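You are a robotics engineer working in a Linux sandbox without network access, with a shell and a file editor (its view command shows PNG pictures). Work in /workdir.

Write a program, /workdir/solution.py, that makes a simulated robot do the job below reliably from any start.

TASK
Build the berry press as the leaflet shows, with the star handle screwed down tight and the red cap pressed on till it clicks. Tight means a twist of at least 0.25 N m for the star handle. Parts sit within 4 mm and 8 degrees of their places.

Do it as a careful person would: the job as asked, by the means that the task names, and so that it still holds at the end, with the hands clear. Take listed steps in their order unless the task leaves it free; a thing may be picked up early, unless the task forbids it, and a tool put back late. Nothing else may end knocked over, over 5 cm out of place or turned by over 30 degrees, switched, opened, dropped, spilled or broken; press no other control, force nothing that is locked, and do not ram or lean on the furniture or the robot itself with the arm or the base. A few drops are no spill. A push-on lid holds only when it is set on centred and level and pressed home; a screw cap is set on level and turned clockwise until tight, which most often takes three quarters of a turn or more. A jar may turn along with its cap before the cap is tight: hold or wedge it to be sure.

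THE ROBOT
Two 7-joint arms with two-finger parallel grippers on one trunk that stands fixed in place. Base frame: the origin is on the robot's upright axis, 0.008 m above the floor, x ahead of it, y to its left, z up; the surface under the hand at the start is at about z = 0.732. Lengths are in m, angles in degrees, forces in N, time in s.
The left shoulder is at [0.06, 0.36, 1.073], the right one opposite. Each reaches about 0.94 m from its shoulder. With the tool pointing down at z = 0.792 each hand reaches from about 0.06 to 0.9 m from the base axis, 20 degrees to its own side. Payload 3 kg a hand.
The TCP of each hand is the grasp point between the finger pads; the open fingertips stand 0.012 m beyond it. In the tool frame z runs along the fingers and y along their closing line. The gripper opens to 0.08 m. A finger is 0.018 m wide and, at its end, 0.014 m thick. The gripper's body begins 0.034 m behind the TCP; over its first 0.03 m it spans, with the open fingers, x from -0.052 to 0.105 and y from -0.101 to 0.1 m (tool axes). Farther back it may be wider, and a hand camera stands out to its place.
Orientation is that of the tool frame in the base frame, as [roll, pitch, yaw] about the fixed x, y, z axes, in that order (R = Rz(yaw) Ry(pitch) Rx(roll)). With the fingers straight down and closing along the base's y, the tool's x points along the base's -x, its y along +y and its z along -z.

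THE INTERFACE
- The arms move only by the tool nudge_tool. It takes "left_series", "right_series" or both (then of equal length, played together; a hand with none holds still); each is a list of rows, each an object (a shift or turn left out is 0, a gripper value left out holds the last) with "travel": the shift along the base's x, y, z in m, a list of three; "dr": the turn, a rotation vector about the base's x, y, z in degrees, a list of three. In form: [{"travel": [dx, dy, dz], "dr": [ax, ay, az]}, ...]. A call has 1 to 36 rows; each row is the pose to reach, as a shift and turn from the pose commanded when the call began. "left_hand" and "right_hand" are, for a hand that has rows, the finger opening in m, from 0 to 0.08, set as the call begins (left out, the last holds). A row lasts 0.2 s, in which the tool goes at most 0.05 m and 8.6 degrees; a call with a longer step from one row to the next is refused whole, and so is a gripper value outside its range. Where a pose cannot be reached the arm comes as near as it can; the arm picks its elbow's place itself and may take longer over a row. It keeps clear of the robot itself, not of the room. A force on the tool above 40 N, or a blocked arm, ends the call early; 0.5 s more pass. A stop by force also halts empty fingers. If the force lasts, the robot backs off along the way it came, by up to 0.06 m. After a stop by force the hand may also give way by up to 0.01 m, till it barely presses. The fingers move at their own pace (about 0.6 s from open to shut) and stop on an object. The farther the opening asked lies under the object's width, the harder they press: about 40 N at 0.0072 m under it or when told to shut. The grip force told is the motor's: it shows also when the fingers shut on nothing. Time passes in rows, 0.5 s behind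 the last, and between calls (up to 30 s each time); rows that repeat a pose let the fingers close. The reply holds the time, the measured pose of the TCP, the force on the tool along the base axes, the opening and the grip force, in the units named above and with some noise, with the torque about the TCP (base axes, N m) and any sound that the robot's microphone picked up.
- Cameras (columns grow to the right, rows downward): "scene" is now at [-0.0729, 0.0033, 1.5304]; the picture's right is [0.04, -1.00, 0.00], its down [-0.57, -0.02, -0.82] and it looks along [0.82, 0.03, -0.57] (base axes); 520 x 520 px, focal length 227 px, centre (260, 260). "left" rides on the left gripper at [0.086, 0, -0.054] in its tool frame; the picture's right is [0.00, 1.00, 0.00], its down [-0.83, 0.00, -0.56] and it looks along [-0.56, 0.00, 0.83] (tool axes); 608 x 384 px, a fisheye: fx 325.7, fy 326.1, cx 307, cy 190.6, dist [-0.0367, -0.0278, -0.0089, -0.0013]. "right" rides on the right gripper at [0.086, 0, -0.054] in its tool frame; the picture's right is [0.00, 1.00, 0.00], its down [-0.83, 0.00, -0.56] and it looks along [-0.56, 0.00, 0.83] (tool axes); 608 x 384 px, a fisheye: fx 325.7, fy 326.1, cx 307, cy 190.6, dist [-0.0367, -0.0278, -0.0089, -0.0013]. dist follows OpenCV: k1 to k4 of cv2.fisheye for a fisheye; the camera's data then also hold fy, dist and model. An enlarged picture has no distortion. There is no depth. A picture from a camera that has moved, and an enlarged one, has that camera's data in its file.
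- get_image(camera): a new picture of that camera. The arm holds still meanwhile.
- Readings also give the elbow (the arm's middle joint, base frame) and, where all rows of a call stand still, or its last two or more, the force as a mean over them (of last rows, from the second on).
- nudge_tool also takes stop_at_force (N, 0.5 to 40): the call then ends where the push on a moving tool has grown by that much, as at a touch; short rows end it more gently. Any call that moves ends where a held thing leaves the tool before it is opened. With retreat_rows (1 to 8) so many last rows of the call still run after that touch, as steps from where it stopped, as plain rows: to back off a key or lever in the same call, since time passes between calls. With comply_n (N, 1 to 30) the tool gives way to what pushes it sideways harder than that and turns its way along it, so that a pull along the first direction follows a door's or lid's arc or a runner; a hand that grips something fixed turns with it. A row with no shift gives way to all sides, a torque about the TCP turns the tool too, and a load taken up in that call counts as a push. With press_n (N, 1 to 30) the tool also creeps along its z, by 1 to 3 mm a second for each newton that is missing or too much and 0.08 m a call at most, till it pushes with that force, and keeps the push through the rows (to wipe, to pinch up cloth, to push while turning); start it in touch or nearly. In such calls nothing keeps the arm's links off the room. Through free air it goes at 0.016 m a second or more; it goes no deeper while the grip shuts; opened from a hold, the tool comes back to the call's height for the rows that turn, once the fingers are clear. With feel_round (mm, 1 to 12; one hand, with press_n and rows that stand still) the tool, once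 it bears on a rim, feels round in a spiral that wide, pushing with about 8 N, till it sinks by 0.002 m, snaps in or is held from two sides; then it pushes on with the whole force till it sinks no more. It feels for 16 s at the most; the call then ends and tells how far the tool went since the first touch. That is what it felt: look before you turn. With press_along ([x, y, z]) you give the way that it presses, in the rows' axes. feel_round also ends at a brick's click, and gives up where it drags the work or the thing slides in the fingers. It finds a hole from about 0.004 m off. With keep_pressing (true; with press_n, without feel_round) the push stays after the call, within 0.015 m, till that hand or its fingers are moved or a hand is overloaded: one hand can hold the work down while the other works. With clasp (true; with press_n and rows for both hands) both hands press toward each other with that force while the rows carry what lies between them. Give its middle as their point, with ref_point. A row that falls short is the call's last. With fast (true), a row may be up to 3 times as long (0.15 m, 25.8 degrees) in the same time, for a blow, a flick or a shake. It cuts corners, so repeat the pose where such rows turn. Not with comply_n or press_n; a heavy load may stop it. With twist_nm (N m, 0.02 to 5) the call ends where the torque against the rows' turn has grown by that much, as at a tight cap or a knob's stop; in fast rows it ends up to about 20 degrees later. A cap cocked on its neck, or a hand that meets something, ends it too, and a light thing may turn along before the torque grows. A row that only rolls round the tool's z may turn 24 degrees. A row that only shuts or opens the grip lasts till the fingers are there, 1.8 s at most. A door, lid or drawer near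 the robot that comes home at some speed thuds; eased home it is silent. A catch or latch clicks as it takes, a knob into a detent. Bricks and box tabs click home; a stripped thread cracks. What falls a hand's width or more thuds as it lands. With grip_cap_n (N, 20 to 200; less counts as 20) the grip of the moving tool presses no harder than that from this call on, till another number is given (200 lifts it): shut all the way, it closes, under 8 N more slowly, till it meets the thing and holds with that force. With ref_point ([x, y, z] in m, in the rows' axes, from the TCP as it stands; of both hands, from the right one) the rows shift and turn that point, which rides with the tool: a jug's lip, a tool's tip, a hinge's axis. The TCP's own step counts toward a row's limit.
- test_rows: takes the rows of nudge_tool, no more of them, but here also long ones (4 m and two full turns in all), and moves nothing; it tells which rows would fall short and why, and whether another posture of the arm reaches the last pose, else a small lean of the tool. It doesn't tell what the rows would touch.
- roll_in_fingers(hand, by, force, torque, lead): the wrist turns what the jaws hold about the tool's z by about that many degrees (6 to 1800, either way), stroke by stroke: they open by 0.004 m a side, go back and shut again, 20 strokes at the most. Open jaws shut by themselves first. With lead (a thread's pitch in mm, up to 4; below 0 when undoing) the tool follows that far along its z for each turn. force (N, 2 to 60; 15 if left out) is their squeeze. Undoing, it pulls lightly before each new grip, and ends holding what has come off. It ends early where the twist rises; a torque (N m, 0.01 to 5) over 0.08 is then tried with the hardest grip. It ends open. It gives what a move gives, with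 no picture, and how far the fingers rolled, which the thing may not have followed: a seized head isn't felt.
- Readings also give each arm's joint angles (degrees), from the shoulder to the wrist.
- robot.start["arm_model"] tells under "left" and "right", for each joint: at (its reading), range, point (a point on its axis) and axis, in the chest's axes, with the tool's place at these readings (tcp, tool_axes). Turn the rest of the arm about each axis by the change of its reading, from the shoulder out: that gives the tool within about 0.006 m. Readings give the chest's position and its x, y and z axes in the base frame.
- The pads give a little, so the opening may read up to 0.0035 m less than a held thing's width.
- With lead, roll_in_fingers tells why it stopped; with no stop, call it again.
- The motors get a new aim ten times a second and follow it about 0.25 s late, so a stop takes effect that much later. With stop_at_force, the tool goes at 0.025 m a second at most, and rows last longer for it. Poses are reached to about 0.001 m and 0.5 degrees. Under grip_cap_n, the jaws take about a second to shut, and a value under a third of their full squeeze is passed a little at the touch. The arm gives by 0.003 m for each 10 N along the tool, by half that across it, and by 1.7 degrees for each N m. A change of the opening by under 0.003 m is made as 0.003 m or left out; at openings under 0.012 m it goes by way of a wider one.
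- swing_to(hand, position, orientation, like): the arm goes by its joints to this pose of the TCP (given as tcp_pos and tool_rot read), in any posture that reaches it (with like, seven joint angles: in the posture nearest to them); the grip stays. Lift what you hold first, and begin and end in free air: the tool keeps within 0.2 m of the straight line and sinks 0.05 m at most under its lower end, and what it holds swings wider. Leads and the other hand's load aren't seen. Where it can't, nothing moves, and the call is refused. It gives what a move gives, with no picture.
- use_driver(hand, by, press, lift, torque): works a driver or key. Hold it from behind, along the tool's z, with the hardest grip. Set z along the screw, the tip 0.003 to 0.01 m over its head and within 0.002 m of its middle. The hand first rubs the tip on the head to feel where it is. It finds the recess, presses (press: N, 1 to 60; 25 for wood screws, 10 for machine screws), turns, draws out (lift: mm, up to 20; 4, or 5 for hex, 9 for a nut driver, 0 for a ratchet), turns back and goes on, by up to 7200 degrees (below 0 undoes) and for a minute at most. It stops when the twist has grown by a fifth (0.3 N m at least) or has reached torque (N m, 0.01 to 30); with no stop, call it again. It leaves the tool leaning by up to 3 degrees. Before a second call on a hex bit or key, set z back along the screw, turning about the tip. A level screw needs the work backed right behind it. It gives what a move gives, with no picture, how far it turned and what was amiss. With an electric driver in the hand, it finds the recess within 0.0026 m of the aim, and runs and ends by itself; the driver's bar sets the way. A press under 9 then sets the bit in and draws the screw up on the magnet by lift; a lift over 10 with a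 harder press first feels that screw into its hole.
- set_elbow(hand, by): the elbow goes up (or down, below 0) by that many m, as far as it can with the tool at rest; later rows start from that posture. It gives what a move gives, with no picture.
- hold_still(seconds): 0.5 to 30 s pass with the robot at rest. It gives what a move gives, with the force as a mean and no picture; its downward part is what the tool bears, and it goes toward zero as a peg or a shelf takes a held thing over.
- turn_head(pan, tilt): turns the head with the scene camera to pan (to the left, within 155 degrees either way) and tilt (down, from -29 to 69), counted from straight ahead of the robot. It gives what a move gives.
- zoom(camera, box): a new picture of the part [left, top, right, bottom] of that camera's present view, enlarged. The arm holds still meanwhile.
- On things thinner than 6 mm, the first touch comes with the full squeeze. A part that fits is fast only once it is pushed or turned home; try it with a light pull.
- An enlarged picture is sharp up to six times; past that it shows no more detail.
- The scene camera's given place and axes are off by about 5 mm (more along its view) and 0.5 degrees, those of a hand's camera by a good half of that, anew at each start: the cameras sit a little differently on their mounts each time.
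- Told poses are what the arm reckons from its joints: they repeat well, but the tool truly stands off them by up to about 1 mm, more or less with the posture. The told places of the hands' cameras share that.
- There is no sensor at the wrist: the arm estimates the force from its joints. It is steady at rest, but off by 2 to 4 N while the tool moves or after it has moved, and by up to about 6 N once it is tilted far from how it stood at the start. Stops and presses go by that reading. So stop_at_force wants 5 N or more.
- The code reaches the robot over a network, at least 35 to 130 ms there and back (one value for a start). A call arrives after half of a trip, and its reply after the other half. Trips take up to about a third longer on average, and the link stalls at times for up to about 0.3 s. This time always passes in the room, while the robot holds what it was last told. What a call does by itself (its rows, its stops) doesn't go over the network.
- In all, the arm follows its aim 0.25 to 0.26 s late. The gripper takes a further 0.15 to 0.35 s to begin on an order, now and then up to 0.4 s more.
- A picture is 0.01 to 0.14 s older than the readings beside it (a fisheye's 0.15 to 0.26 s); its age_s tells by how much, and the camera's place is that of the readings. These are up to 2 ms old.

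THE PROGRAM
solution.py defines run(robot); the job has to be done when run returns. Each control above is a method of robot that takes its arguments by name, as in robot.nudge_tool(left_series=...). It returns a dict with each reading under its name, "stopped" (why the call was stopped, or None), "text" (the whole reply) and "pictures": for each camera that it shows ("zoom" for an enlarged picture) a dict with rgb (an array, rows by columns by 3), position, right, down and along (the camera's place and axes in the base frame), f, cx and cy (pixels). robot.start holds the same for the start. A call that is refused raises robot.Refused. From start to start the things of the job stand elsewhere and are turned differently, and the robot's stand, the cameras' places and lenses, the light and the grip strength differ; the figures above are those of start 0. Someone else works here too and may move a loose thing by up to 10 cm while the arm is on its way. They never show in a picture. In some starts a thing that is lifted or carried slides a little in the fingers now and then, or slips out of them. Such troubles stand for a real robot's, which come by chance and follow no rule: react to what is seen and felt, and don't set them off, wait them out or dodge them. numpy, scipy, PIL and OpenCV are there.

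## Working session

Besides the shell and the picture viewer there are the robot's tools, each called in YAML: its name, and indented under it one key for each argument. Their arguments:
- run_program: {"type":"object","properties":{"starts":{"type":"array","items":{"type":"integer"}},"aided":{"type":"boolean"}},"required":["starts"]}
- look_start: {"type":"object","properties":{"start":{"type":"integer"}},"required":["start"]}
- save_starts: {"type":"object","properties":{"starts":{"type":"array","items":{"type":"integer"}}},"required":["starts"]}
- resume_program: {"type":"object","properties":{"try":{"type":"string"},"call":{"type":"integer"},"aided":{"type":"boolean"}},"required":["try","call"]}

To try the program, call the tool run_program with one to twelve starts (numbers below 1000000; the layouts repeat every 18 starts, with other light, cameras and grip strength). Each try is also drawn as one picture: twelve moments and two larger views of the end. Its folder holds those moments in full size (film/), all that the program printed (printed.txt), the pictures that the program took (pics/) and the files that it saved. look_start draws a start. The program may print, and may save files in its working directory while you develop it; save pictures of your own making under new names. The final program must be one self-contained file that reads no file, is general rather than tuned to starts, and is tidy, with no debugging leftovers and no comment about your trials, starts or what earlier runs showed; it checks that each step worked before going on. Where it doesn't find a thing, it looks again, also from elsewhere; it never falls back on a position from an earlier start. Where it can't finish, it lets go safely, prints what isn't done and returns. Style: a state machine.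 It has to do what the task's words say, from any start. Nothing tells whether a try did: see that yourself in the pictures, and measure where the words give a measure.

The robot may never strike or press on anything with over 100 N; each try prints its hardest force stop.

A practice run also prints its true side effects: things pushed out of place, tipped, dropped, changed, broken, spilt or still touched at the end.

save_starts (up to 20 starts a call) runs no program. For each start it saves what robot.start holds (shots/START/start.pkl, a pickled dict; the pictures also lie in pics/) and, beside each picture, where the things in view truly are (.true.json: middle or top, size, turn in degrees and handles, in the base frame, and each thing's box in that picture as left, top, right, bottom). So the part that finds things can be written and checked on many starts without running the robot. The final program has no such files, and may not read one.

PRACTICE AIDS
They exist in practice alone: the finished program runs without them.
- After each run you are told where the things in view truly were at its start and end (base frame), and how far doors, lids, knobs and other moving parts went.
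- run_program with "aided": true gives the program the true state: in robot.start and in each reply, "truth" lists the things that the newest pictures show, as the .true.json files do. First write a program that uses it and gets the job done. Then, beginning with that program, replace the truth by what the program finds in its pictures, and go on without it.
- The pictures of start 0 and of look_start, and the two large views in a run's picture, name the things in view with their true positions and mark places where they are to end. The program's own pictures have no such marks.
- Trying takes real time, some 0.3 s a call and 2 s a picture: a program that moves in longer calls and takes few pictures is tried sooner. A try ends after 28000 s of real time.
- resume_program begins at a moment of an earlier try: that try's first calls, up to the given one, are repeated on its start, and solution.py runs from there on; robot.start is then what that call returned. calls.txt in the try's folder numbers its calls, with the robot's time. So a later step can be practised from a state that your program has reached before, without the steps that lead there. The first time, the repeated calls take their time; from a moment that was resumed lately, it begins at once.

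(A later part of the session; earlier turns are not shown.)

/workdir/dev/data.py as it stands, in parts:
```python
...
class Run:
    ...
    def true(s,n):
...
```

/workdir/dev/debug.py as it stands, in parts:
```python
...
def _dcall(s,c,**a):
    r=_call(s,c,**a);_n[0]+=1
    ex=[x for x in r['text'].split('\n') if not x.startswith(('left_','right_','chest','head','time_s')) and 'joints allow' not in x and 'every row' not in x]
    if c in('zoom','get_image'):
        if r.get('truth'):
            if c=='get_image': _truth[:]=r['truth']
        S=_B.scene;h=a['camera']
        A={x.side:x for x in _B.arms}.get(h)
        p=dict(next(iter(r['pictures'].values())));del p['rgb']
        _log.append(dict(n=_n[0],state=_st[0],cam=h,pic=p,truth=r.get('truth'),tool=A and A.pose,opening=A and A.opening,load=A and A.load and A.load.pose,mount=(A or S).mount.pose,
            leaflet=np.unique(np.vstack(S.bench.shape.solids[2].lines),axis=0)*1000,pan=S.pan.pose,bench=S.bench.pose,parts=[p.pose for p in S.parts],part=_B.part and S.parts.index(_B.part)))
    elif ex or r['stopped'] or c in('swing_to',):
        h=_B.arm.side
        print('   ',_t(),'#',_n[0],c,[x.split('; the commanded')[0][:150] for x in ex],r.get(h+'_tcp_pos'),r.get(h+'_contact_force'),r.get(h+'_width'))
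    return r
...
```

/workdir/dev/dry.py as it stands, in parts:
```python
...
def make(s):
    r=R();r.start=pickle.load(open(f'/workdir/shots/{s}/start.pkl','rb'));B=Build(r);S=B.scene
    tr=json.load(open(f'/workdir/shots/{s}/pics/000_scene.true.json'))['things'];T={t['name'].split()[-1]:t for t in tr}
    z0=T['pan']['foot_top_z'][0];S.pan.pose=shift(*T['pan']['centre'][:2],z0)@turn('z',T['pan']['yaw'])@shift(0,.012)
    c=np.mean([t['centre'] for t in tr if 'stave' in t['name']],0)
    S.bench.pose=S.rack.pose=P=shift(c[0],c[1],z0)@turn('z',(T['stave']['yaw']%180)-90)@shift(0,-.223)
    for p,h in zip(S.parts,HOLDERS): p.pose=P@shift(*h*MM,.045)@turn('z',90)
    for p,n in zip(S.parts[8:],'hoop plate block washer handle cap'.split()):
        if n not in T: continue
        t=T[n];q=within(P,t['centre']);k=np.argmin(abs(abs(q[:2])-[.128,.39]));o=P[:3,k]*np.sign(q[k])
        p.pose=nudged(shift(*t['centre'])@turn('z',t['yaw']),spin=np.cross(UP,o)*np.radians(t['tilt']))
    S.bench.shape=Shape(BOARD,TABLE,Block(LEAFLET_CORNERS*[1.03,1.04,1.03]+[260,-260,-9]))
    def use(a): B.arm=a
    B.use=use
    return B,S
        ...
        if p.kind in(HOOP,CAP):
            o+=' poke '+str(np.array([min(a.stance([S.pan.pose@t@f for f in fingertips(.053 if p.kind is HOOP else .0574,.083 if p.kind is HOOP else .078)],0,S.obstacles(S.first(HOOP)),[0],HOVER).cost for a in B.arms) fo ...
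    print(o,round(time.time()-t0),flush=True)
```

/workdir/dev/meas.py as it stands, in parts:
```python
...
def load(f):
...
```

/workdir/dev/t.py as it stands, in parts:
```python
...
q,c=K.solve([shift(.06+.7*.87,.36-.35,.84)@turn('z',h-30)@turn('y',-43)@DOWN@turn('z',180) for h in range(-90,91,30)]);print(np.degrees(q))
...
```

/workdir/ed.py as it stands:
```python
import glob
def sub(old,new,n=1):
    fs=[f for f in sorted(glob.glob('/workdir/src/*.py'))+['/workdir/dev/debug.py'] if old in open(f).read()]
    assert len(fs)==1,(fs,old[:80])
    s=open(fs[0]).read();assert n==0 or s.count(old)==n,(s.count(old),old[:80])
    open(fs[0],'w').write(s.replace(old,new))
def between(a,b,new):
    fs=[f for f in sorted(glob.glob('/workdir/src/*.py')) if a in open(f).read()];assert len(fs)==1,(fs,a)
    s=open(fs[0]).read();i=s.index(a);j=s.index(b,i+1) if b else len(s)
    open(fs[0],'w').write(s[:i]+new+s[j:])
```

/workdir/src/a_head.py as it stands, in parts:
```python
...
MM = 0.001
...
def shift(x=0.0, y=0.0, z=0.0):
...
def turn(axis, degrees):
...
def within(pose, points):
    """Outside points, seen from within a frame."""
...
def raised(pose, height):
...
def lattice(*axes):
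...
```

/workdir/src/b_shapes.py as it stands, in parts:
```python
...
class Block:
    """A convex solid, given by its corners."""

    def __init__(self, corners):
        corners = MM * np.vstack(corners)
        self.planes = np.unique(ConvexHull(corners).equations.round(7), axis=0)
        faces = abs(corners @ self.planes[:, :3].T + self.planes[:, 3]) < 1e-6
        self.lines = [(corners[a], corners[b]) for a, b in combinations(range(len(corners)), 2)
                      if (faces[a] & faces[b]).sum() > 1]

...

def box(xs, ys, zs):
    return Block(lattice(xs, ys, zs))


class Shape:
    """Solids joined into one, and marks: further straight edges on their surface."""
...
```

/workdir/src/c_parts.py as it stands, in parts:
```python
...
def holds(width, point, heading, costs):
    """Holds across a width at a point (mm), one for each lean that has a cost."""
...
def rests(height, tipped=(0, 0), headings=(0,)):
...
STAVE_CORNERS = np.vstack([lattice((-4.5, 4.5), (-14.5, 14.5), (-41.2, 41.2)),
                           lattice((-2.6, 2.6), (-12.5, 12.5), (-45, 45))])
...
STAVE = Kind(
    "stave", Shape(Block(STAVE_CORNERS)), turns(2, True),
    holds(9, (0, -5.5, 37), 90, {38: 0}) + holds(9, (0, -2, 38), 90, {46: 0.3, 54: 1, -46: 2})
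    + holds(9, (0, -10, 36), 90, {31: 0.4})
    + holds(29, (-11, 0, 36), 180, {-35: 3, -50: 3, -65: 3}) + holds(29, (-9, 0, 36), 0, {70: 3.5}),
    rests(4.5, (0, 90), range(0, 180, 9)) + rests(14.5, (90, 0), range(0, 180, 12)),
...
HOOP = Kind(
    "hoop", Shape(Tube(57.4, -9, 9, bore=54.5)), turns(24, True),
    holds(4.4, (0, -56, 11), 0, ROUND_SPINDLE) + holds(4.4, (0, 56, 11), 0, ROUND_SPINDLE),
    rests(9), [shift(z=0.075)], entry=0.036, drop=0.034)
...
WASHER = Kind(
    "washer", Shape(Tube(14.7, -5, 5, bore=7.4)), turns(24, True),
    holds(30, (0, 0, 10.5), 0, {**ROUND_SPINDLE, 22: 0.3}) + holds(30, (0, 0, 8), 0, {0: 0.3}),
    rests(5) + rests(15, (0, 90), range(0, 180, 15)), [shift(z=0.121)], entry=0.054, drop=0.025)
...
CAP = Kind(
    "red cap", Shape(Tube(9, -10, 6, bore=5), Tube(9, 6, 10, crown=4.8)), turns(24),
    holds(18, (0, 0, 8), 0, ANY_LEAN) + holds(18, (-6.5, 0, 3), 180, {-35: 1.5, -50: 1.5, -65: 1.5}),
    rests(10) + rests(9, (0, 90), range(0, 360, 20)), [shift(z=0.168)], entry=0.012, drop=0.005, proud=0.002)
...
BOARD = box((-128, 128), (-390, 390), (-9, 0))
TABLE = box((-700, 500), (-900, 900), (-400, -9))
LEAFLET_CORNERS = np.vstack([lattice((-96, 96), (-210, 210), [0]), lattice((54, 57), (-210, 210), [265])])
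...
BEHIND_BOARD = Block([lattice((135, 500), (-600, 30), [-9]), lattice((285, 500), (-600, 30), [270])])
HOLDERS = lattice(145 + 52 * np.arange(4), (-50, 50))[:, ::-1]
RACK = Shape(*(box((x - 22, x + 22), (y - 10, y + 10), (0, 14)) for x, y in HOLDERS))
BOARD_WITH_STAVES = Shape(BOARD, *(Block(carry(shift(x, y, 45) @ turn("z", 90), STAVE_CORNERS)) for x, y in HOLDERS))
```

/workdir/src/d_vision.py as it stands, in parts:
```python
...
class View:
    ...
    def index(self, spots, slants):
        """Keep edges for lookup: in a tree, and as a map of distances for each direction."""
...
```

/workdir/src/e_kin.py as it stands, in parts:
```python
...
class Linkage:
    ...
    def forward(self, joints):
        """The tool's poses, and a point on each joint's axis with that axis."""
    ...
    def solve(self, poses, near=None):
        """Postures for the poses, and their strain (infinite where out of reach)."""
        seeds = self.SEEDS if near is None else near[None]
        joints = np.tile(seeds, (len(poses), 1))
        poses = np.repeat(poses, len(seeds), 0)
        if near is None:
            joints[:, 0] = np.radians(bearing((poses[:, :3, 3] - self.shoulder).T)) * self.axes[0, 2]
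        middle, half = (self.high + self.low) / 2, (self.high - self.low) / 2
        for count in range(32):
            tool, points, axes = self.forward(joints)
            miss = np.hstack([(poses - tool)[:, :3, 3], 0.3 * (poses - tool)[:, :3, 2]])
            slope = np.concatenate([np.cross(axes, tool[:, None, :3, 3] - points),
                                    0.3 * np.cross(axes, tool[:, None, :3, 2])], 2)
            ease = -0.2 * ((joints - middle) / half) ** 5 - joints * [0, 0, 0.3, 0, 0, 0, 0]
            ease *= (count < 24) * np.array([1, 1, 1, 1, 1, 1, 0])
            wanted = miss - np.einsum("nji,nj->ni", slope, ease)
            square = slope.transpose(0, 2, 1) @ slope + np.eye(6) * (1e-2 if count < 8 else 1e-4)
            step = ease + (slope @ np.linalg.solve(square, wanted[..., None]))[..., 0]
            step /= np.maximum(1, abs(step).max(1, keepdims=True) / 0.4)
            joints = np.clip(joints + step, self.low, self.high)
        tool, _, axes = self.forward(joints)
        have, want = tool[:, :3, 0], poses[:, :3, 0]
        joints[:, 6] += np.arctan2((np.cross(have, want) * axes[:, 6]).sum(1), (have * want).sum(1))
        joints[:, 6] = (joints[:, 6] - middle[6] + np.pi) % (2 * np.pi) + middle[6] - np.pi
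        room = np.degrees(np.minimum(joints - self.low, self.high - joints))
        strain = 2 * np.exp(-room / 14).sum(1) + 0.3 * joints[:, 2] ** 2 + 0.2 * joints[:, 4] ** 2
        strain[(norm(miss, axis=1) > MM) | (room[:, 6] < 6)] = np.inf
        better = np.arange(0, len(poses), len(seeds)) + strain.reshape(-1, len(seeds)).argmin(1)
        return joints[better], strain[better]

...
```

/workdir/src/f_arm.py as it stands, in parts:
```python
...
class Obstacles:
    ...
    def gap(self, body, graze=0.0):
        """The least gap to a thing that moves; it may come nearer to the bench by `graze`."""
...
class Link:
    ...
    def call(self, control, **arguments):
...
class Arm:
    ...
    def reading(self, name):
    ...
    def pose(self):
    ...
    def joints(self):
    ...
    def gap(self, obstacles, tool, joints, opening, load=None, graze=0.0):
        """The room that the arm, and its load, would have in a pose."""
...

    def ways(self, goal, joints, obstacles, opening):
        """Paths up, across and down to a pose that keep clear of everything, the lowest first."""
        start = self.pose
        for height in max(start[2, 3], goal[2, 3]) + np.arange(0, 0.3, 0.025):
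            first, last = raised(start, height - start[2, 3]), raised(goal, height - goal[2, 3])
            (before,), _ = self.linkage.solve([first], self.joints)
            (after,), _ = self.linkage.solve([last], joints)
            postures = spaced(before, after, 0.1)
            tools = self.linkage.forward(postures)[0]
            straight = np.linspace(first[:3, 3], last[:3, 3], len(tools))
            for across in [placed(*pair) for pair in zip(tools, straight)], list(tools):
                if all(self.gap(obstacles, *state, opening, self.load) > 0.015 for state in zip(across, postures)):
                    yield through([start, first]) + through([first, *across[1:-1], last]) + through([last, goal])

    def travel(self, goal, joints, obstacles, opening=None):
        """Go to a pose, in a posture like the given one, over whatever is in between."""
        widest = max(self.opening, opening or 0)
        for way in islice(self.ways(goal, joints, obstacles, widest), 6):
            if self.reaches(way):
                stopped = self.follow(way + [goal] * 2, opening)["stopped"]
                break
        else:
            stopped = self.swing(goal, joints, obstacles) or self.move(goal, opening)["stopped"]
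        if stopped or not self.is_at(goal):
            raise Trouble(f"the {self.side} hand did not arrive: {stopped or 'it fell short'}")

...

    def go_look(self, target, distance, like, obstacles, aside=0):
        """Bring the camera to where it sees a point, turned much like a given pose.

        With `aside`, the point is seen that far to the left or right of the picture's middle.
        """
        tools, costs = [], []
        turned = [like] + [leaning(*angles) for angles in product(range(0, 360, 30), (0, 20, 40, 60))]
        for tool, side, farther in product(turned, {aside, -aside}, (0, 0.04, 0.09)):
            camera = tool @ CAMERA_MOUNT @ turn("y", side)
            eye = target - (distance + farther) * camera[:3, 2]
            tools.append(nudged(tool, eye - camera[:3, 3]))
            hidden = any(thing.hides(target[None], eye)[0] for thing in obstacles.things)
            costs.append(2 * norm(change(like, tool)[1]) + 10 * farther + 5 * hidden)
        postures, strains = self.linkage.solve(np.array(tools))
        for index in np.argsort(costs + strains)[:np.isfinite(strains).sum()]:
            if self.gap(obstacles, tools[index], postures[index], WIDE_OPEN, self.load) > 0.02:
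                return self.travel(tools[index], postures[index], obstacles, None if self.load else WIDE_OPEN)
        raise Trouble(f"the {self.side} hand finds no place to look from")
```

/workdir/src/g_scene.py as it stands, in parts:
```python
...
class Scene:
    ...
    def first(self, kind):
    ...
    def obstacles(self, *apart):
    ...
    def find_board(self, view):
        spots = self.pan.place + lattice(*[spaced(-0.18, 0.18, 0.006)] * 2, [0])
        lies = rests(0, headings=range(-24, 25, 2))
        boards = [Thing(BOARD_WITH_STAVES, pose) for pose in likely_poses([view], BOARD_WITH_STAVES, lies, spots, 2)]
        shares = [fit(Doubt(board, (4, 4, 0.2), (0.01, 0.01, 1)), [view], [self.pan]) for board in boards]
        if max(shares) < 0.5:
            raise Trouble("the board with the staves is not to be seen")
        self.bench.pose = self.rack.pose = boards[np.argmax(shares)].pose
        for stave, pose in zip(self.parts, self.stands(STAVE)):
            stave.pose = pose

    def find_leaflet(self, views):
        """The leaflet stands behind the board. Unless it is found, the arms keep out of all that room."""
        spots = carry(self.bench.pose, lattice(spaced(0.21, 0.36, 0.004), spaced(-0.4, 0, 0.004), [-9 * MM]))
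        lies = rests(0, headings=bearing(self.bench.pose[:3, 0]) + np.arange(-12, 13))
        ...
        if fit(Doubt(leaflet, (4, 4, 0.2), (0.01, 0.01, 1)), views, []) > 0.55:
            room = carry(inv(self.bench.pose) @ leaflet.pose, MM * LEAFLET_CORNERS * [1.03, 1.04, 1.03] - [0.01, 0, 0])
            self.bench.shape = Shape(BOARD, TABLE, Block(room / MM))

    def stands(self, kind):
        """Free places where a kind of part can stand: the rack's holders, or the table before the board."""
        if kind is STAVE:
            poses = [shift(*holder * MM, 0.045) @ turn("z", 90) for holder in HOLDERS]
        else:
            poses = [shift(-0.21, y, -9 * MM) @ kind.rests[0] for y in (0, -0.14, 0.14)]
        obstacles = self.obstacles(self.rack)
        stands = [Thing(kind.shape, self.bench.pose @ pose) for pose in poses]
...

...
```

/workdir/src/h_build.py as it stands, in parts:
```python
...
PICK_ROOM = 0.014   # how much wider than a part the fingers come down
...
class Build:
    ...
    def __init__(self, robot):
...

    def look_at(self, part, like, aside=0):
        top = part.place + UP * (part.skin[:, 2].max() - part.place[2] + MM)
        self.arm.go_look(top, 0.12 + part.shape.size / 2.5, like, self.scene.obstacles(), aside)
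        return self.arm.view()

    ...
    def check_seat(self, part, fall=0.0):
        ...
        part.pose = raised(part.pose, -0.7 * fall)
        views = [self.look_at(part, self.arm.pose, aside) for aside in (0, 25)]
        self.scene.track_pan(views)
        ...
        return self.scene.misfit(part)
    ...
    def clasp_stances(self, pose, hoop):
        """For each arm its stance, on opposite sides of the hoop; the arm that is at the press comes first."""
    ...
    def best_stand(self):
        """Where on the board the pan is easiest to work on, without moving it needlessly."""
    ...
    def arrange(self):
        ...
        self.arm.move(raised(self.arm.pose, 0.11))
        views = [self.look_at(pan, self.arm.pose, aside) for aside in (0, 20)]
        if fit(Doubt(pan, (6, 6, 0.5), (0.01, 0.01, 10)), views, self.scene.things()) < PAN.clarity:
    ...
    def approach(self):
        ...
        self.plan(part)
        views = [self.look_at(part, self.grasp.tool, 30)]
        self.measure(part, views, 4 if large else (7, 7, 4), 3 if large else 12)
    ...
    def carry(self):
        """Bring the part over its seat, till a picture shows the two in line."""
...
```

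View /workdir/a.png

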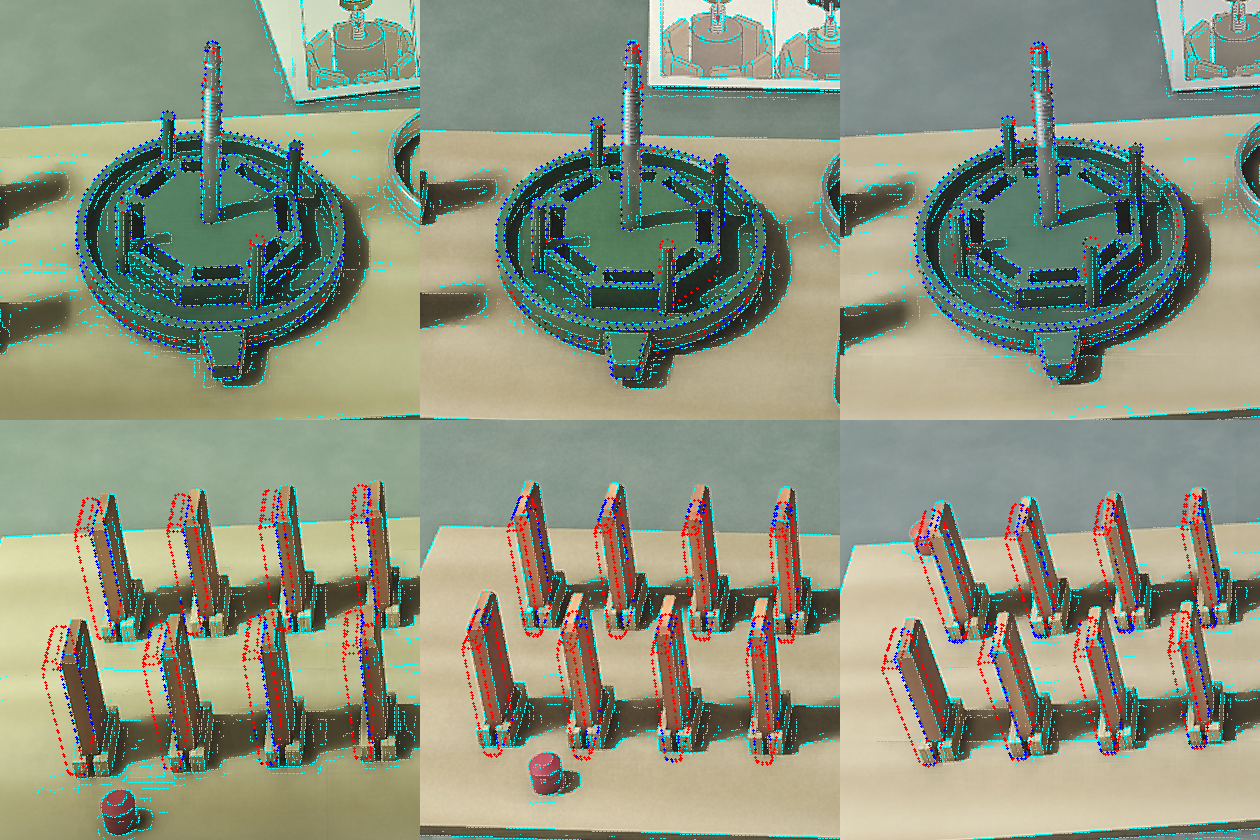

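```bash
cd /workdir && python - <<'E'
from ed import *
sub('''HOLDERS = lattice(145 + 52 * np.arange(4), (-50, 50))[:, ::-1]
RACK = Shape(*(box((x - 22, x + 22), (y - 10, y + 10), (0, 14)) for x, y in HOLDERS))
BOARD_WITH_STAVES = Shape(BOARD, *(Block(carry(shift(x, y, 45) @ turn("z", 90), STAVE_CORNERS)) for x, y in HOLDERS))
''','''HOLDERS = [shift(x, y, 0.045) @ turn("z", 90) for y, x in lattice(0.145 + 0.052 * np.arange(4), (-0.05, 0.05))]
RACK = Shape(*(box((-10, 10), (-22, 22), (-45, -31), pose) for pose in HOLDERS))
BOARD_WITH_STAVES = Shape(BOARD, *(Block(STAVE_CORNERS, pose) for pose in HOLDERS))
''')
sub('''    def __init__(self, corners):
        corners = MM * np.vstack(corners)''','''    def __init__(self, corners, pose=shift()):
        corners = carry(pose, MM * np.vstack(corners))''')
sub('''def box(xs, ys, zs):
    return Block(lattice(xs, ys, zs))''','''def box(xs, ys, zs, pose=shift()):
    return Block(lattice(xs, ys, zs), pose)''')
sub('''        for stave, pose in zip(self.parts, self.stands(STAVE)):
            stave.pose = pose
''','''        for stave, holder in zip(self.parts, HOLDERS):
            stave.pose = self.rack.pose @ holder
''')
sub('''        if kind is STAVE:
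            poses = [shift(*holder * MM, 0.045) @ turn("z", 90) for holder in HOLDERS]
        else:
            poses = [shift(-0.21, y, -9 * MM) @ kind.rests[0] for y in (0, -0.14, 0.14)]
''','''        poses = HOLDERS if kind is STAVE else [shift(-0.21, y, -9 * MM) @ kind.rests[0] for y in (0, -0.14, 0.14)]
''')
sub('''            room = carry(inv(self.bench.pose) @ leaflet.pose, MM * LEAFLET_CORNERS * [1.03, 1.04, 1.03] - [0.01, 0, 0])
            self.bench.shape = Shape(BOARD, TABLE, Block(room / MM))''','''            room = Block(1.035 * LEAFLET_CORNERS, inv(self.bench.pose) @ leaflet.pose @ shift(-0.01))
            self.bench.shape = Shape(BOARD, TABLE, room)''')
sub('''    def go_look(self, target, distance, like, obstacles, aside=0):
        """Bring the camera to where it sees a point, turned much like a given pose.

        With `aside`, the point is seen that far to the left or right of the picture's middle.
        """''','''    def go_look(self, target, distance, like, obstacles, asides=(0,)):
        """Bring the camera to where it sees a point, turned much like a given pose.

        The point is seen at one of the angles `asides` to the right of the picture's middle.
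        """''')
sub("product(turned, {aside, -aside}, (0, 0.04, 0.09))","product(turned, asides, (0, 0.04, 0.09))")
sub("def look_at(self, part, like, aside=0):","def look_at(self, part, like, *asides):")
sub("like, self.scene.obstacles(), aside)","like, self.scene.obstacles(), asides)")
sub("views = [self.look_at(part, self.arm.pose, aside) for aside in (0, 25)]","views = [self.look_at(part, self.arm.pose, aside) for aside in (-20, 20)]")
sub("views = [self.look_at(pan, self.arm.pose, aside) for aside in (0, 20)]","views = [self.look_at(pan, self.arm.pose, aside) for aside in (-15, 15)]")
sub("self.look_at(part, self.grasp.tool, 30)","self.look_at(part, self.grasp.tool, -30, 30)")
sub('''            (after,), _ = self.linkage.solve([last], joints)
''','''            (after,), _ = self.linkage.solve([last], joints)
''')
sub('''        joints[:, 6] = (joints[:, 6] - middle[6] + np.pi) % (2 * np.pi) + middle[6] - np.pi
''','''        joints[:, 6] -= 2 * np.pi * np.round((joints[:, 6] - (middle if near is None else near)[6]) / (2 * np.pi))
''')
sub('''        widest = max(self.opening, opening or 0)
''','''        self.raise_elbow()
        widest = max(self.opening, opening or 0)
''')
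sub('''    def ways(self, goal''','''    def raise_elbow(self):
        """Long moves let the elbow sink; all plans count on it being up."""
        _, (points,), _ = self.linkage.forward(self.linkage.solve([self.pose], self.joints)[0])
        sag = float(points[3, 2] - self.reading("elbow")[2])
        if sag > 0.03:
            self.link.call("set_elbow", hand=self.side, by=sag)

    def ways(self, goal''')
sub("c in('swing_to',)","c in('swing_to','set_elbow')")
E
sed -i "s/for p,h in zip(S.parts,HOLDERS): p.pose=.*/for p,h in zip(S.parts,HOLDERS): p.pose=P@h/" dev/dry.py
python - <<'E'
s=open('/workdir/dev/dry.py').read()
i=s.index("            o+=' poke '");j=s.index("    print(o,")
s=s[:i]+'''            try: o+=' clasp '+str([round(float(x.cost),1) for x in B.clasp_stances(S.pan.pose@HOOP.seats[0],S.first(HOOP)).values()])
            except Trouble: o+=' NOCLASP'
'''+s[j:]
open('/workdir/dev/dry.py','w').write(s)
E
export OMP_NUM_THREADS=1 OPENBLAS_NUM_THREADS=1; (python dev/dry.py 12 1 29 > /tmp/a.txt &  python dev/dry.py 47 10 22 >/tmp/b.txt; wait); cat /tmp/a.txt /tmp/b.txt
```

```text
 12 [0.96 0.96] [0. 0.] 0 1s | l4:0.3/0.7/1 l0:0.4/0.7/1 l4:0.3/1.5/6 l0:0.4/0.7/1 l4:0.7/0.6/1 l4:0.8/1.6/1 l4:1.0/0.5/1 l4:0.9/1.0/6 l2:0.9/0.6/32 clasp [0.4, 0.3] r0:0.3/0.9/34 r0:0.1/0.8/5 FAIL r0:0.2/0.5/9 l3:0.2/0.3/3 clasp [0.5, 0.5] 10
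  1 [0.96 0.96] [0. 0.] 0 1s | l4:0.5/0.6/1 l4:0.5/1.1/6 l4:0.6/1.0/1 l4:0.6/0.7/1 l4:0.5/0.8/1 l4:0.6/0.8/6 l0:1.0/1.8/1 l0:1.5/1.5/1 r0:0.7/0.9/32 clasp [0.5, 0.5] r0:0.9/1.1/34 r0:0.4/1.0/5 r0:0.4/1.0/1 r0:0.3/1.0/9 l2:0.2/0.4/3 clasp [0.7, 0.5] 9
 29 [ inf 0.76] [-111.   25.] -15 1s | l0:0.7/0.8/1 l4:0.6/0.9/6 l4:0.6/2.0/1 l4:0.5/1.2/1 l0:0.8/0.7/1 l4:0.5/1.9/1 l4:0.6/0.7/6 l4:0.6/0.8/6 r0:1.0/0.8/32 clasp [0.6, 0.4] r0:1.0/1.0/34 r0:0.5/0.9/5 r3:1.0/1.1/8 r2:0.2/0.4/9 9
 47 [ inf 0.76] [-111.   25.] -15 1s | l0:0.7/0.8/1 l4:0.6/0.9/6 l4:0.6/1.9/1 l4:0.5/1.1/1 l0:0.8/0.6/1 l4:0.6/1.8/1 l4:0.6/1.0/1 l4:0.6/0.8/6 r0:1.0/0.8/32 clasp [0.6, 0.3] r0:1.0/1.0/34 r0:0.4/0.9/5 r3:0.9/1.1/8 r2:0.2/0.4/9 FAIL clasp [0.6, 0.4] 11
 10 [0.29 0.29] [0. 0.] 0 1s | l0:0.3/0.6/1 l0:0.3/0.6/1 l0:0.3/0.5/1 l0:0.3/0.5/1 l4:0.5/0.6/1 l0:0.7/0.5/1 l4:0.5/0.7/6 l0:0.9/0.6/1 l2:0.7/0.6/32 clasp [0.4, 0.3] r0:0.3/0.8/34 r0:0.2/0.8/5 r0:0.2/0.7/1 r0:0.1/0.5/9 r5:0.9/0.6/3 clasp [0.6, 0.5] 13
 22 [ inf 1.17] [-82.  34.] 0 1s | l0:0.8/0.8/1 l4:0.5/1.6/6 l4:0.6/1.2/1 l4:0.7/0.7/1 l4:0.7/1.0/1 l4:0.5/0.8/6 l0:1.0/1.9/1 r4:1.2/1.1/6 r2:0.7/0.8/32 clasp [0.5, 0.4] r0:0.5/0.9/34 r0:0.3/0.8/5 r0:0.4/0.8/1 r3:0.2/0.3/9 10
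```

```bash
cd /workdir && cat > dev/d2.py <<'E'
from dry import *
for s,K in (('12',WASHER),('47',CAP)):
    B,S=make(s);S.pan.pose=B.best_stand()
    for p,seat in zip(S.parts,STAVE.seats+[p.kind.seats[0] for p in S.parts[8:]]):
        if p.kind is K: break
        p.pose=S.pan.pose@seat
    print(s,p.place,within(S.bench.pose,p.place),[(q.kind.name,(within(S.bench.pose,q.place)*1000).round()) for q in S.parts[12:]])
    O=S.obstacles(p)
    for h in K.holds:
        for a in B.arms:
            T=[p.pose@t@h.tool for t in K.turns];J,c=a.linkage.solve(T)
            print(K.holds.index(h),a.side,[(i,round(float(c[i]),1),round(float(a.gap(O,raised(T[i],.003),J[i],h.width+PICK_ROOM,graze=MM))*1000)) for i in range(24) if c[i]<99 and T[i][2,2]<-.25])
import os
seen={}
for d in sorted(glob.glob('/workdir/shots/*'),key=lambda d:int(d.split('/')[-1])):
    s=int(d.split('/')[-1])
    try: B,S=make(s)
    except Exception as e: continue
    tr=json.load(open(f'{d}/pics/000_scene.true.json'))['things']
    for t in tr:
        n=t['name'].split()[-1];c=np.array(t['centre']);r=min(norm((c-a.linkage.shoulder)[:2]) for a in B.arms)
        if n in 'hoop plate block washer handle cap'.split() and (t['tilt']>4 or r>.8): print(s,s%18,n,t['tilt'],round(r,2),(within(S.bench.pose,c)*1000).round(),end='; ')
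E
export OMP_NUM_THREADS=1 OPENBLAS_NUM_THREADS=1; cd dev; python d2.py
```

```text
12 [ 0.78 -0.28  0.76] [ 0.13 -0.33  0.  ] [('star handle', array([ -96., -316.,   12.])), ('red cap', array([  2., 204.,  10.]))]
0 left []
0 right [(8, 1.5, -42), (9, 0.5, -30), (10, 0.3, -23), (11, 0.2, -22), (12, 0.3, -18), (13, 1.1, -22), (16, 1.5, -42), (17, 2.2, -49)]
1 left []
1 right [(8, 1.0, -37), (9, 0.4, -27), (10, 0.3, -10), (11, 0.2, -6), (12, 0.3, -2), (15, 1.4, -27), (16, 1.1, -37), (17, 1.5, -45)]
2 left []
2 right [(10, 1.8, -56), (11, 1.1, -58), (12, 1.0, -57), (13, 1.4, -58)]
3 left []
3 right []
47 [0.94 0.29 0.75] [0.14 0.27 0.  ] [('star handle', array([-80.,  15., 138.])), ('red cap', array([140., 272.,   1.]))]
0 left [(20, 2.8, -5), (21, 2.6, -5)]
0 right []
1 left [(20, 3.4, -9), (21, 2.9, -13)]
1 right []
2 left []
2 right []
3 left []
3 right []
4 left [(20, 2.4, -11)]
4 right []
5 left [(19, 2.3, -33), (20, 2.2, -33), (21, 2.3, -33)]
5 right []
6 left []
6 right []
0 0 block 16 0.57 [ -79. -406.   19.]; 1 1 hoop 0 0.8 [  57. -179.    9.]; 1 1 plate 0 0.82 [ 103. -328.   21.]; 2 2 block 23 0.43 [-140. -316.   20.]; 4 4 hoop 0 0.81 [  53. -180.    9.]; 4 4 plate 11 0.76 [  40. -406.   19.]; 5 5 plate 11 0.61 [  30. -405.   18.]; 6 6 plate 12 0.65 [  87. -402.   19.]; 6 6 block 16 0.44 [-141. -276.   19.]; 8 8 plate 12 0.67 [  44. -403.   18.]; 9 9 washer 21 0.52 [-142. -331.    1.]; 10 10 cap 90 0.42 [-152.  226.    0.]; 11 11 plate 14 0.71 [  91. -395.   21.]; 11 11 washer 28 0.52 [-133.  -86.    2.]; 12 12 plate 11 0.61 [  33. -406.   18.]; 12 12 block 20 0.54 [-138. -124.   19.]; 12 12 washer 35 0.72 [ 134. -332.    4.]; 13 13 washer 34 0.58 [ -32. -395.    3.]; 14 14 block 20 0.53 [-140. -125.   19.]; 15 15 block 17 0.61 [ -65. -405.   19.]; 16 16 plate 15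 0.74 [  94. -395.   20.]; 16 16 washer 27 0.52 [-133. -200.    2.]; 17 17 hoop 0 0.8 [  56. -180.    9.]; 18 0 block 16 0.57 [ -80. -407.   18.]; 20 2 block 23 0.43 [-140. -316.   21.]; 22 4 plate 11 0.76 [  41. -405.   18.]; 23 5 plate 11 0.61 [  30. -404.   19.]; 24 6 plate 12 0.7 [  87. -403.   19.]; 24 6 block 16 0.47 [-141. -276.   18.]; 26 8 plate 12 0.67 [  44. -403.   19.]; 27 9 washer 21 0.52 [-142. -331.    1.]; 28 10 cap 90 0.47 [-151.  226.   -1.]; 29 11 hoop 0 0.86 [  87. -186.    9.]; 29 11 plate 14 0.85 [  91. -395.   20.]; 29 11 washer 28 0.68 [-133.  -86.    2.]; 30 12 plate 11 0.61 [  33. -406.   18.]; 30 12 block 20 0.54 [-138. -124.   19.]; 30 12 washer 35 0.72 [ 134. -332.    3.]; 31 13 washer 34 0.57 [ -33. -394.    3.]; 32 14 block 20 0.53 [-140. -126.   19.]; 33 15 block 17 0.61 [ -65. -405.   19.]; 34 16 plate 15 0.74 [  94. -395.   20.]; 34 16 washer 27 0.52 [-133. -200.    2.]; 36 0 block 16 0.57 [ -79. -406.   19.]; 38 2 block 23 0.43 [-140. -316.   20.]; 40 4 plate 11 0.61 [  40. -406.   18.]; 41 5 plate 11 0.6 [  30. -404.   19.]; 42 6 plate 12 0.65 [  87. -402.   19.]; 42 6 block 16 0.44 [-141. -276.   19.]; 44 8 plate 12 0.67 [  44. -403.   19.]; 45 9 washer 21 0.52 [-143. -331.    1.]; 46 10 cap 90 0.47 [-152.  226.    0.]; 47 11 hoop 0 0.86 [  87. -186.    9.]; 47 11 plate 14 0.85 [  91. -395.   21.]; 47 11 washer 28 0.68 [-133.  -86.    3.]; 47 11 cap 0 0.88 [140. 272.   1.]; 48 12 plate 11 0.61 [  33. -406.   18.]; 48 12 block 20 0.54 [-138. -124.   19.]; 48 12 washer 35 0.72 [ 134. -332.    4.]; 49 13 washer 34 0.57 [ -33. -394.    3.]; 50 14 block 20 0.53 [-140. -125.   19.]; 51 15 block 17 0.61 [ -65. -405.   18.]; 52 16 plate 15 0.69 [  94. -395.   20.]; 52 16 washer 27 0.48 [-133. -200.    2.]; 55 1 hoop 0 0.82 [  58. -180.    9.];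 55 1 plate 0 0.83 [ 103. -329.   21.]; 56 2 block 23 0.53 [-140. -315.   20.]; 58 4 plate 11 0.66 [  41. -406.   19.]; 59 5 plate 11 0.6 [  30. -404.   19.]; 60 6 plate 12 0.65 [  88. -403.   19.]; 60 6 block 16 0.44 [-141. -276.   18.]; 76 4 plate 11 0.61 [  40. -406.   19.]; 94 4 plate 11 0.66 [  41. -406.   19.]; 112 4 plate 11 0.66 [  41. -406.   19.]; 1000 10 cap 90 0.47 [-151.  226.    0.]; 50004 0 block 16 0.57 [ -79. -406.   18.]; 
```

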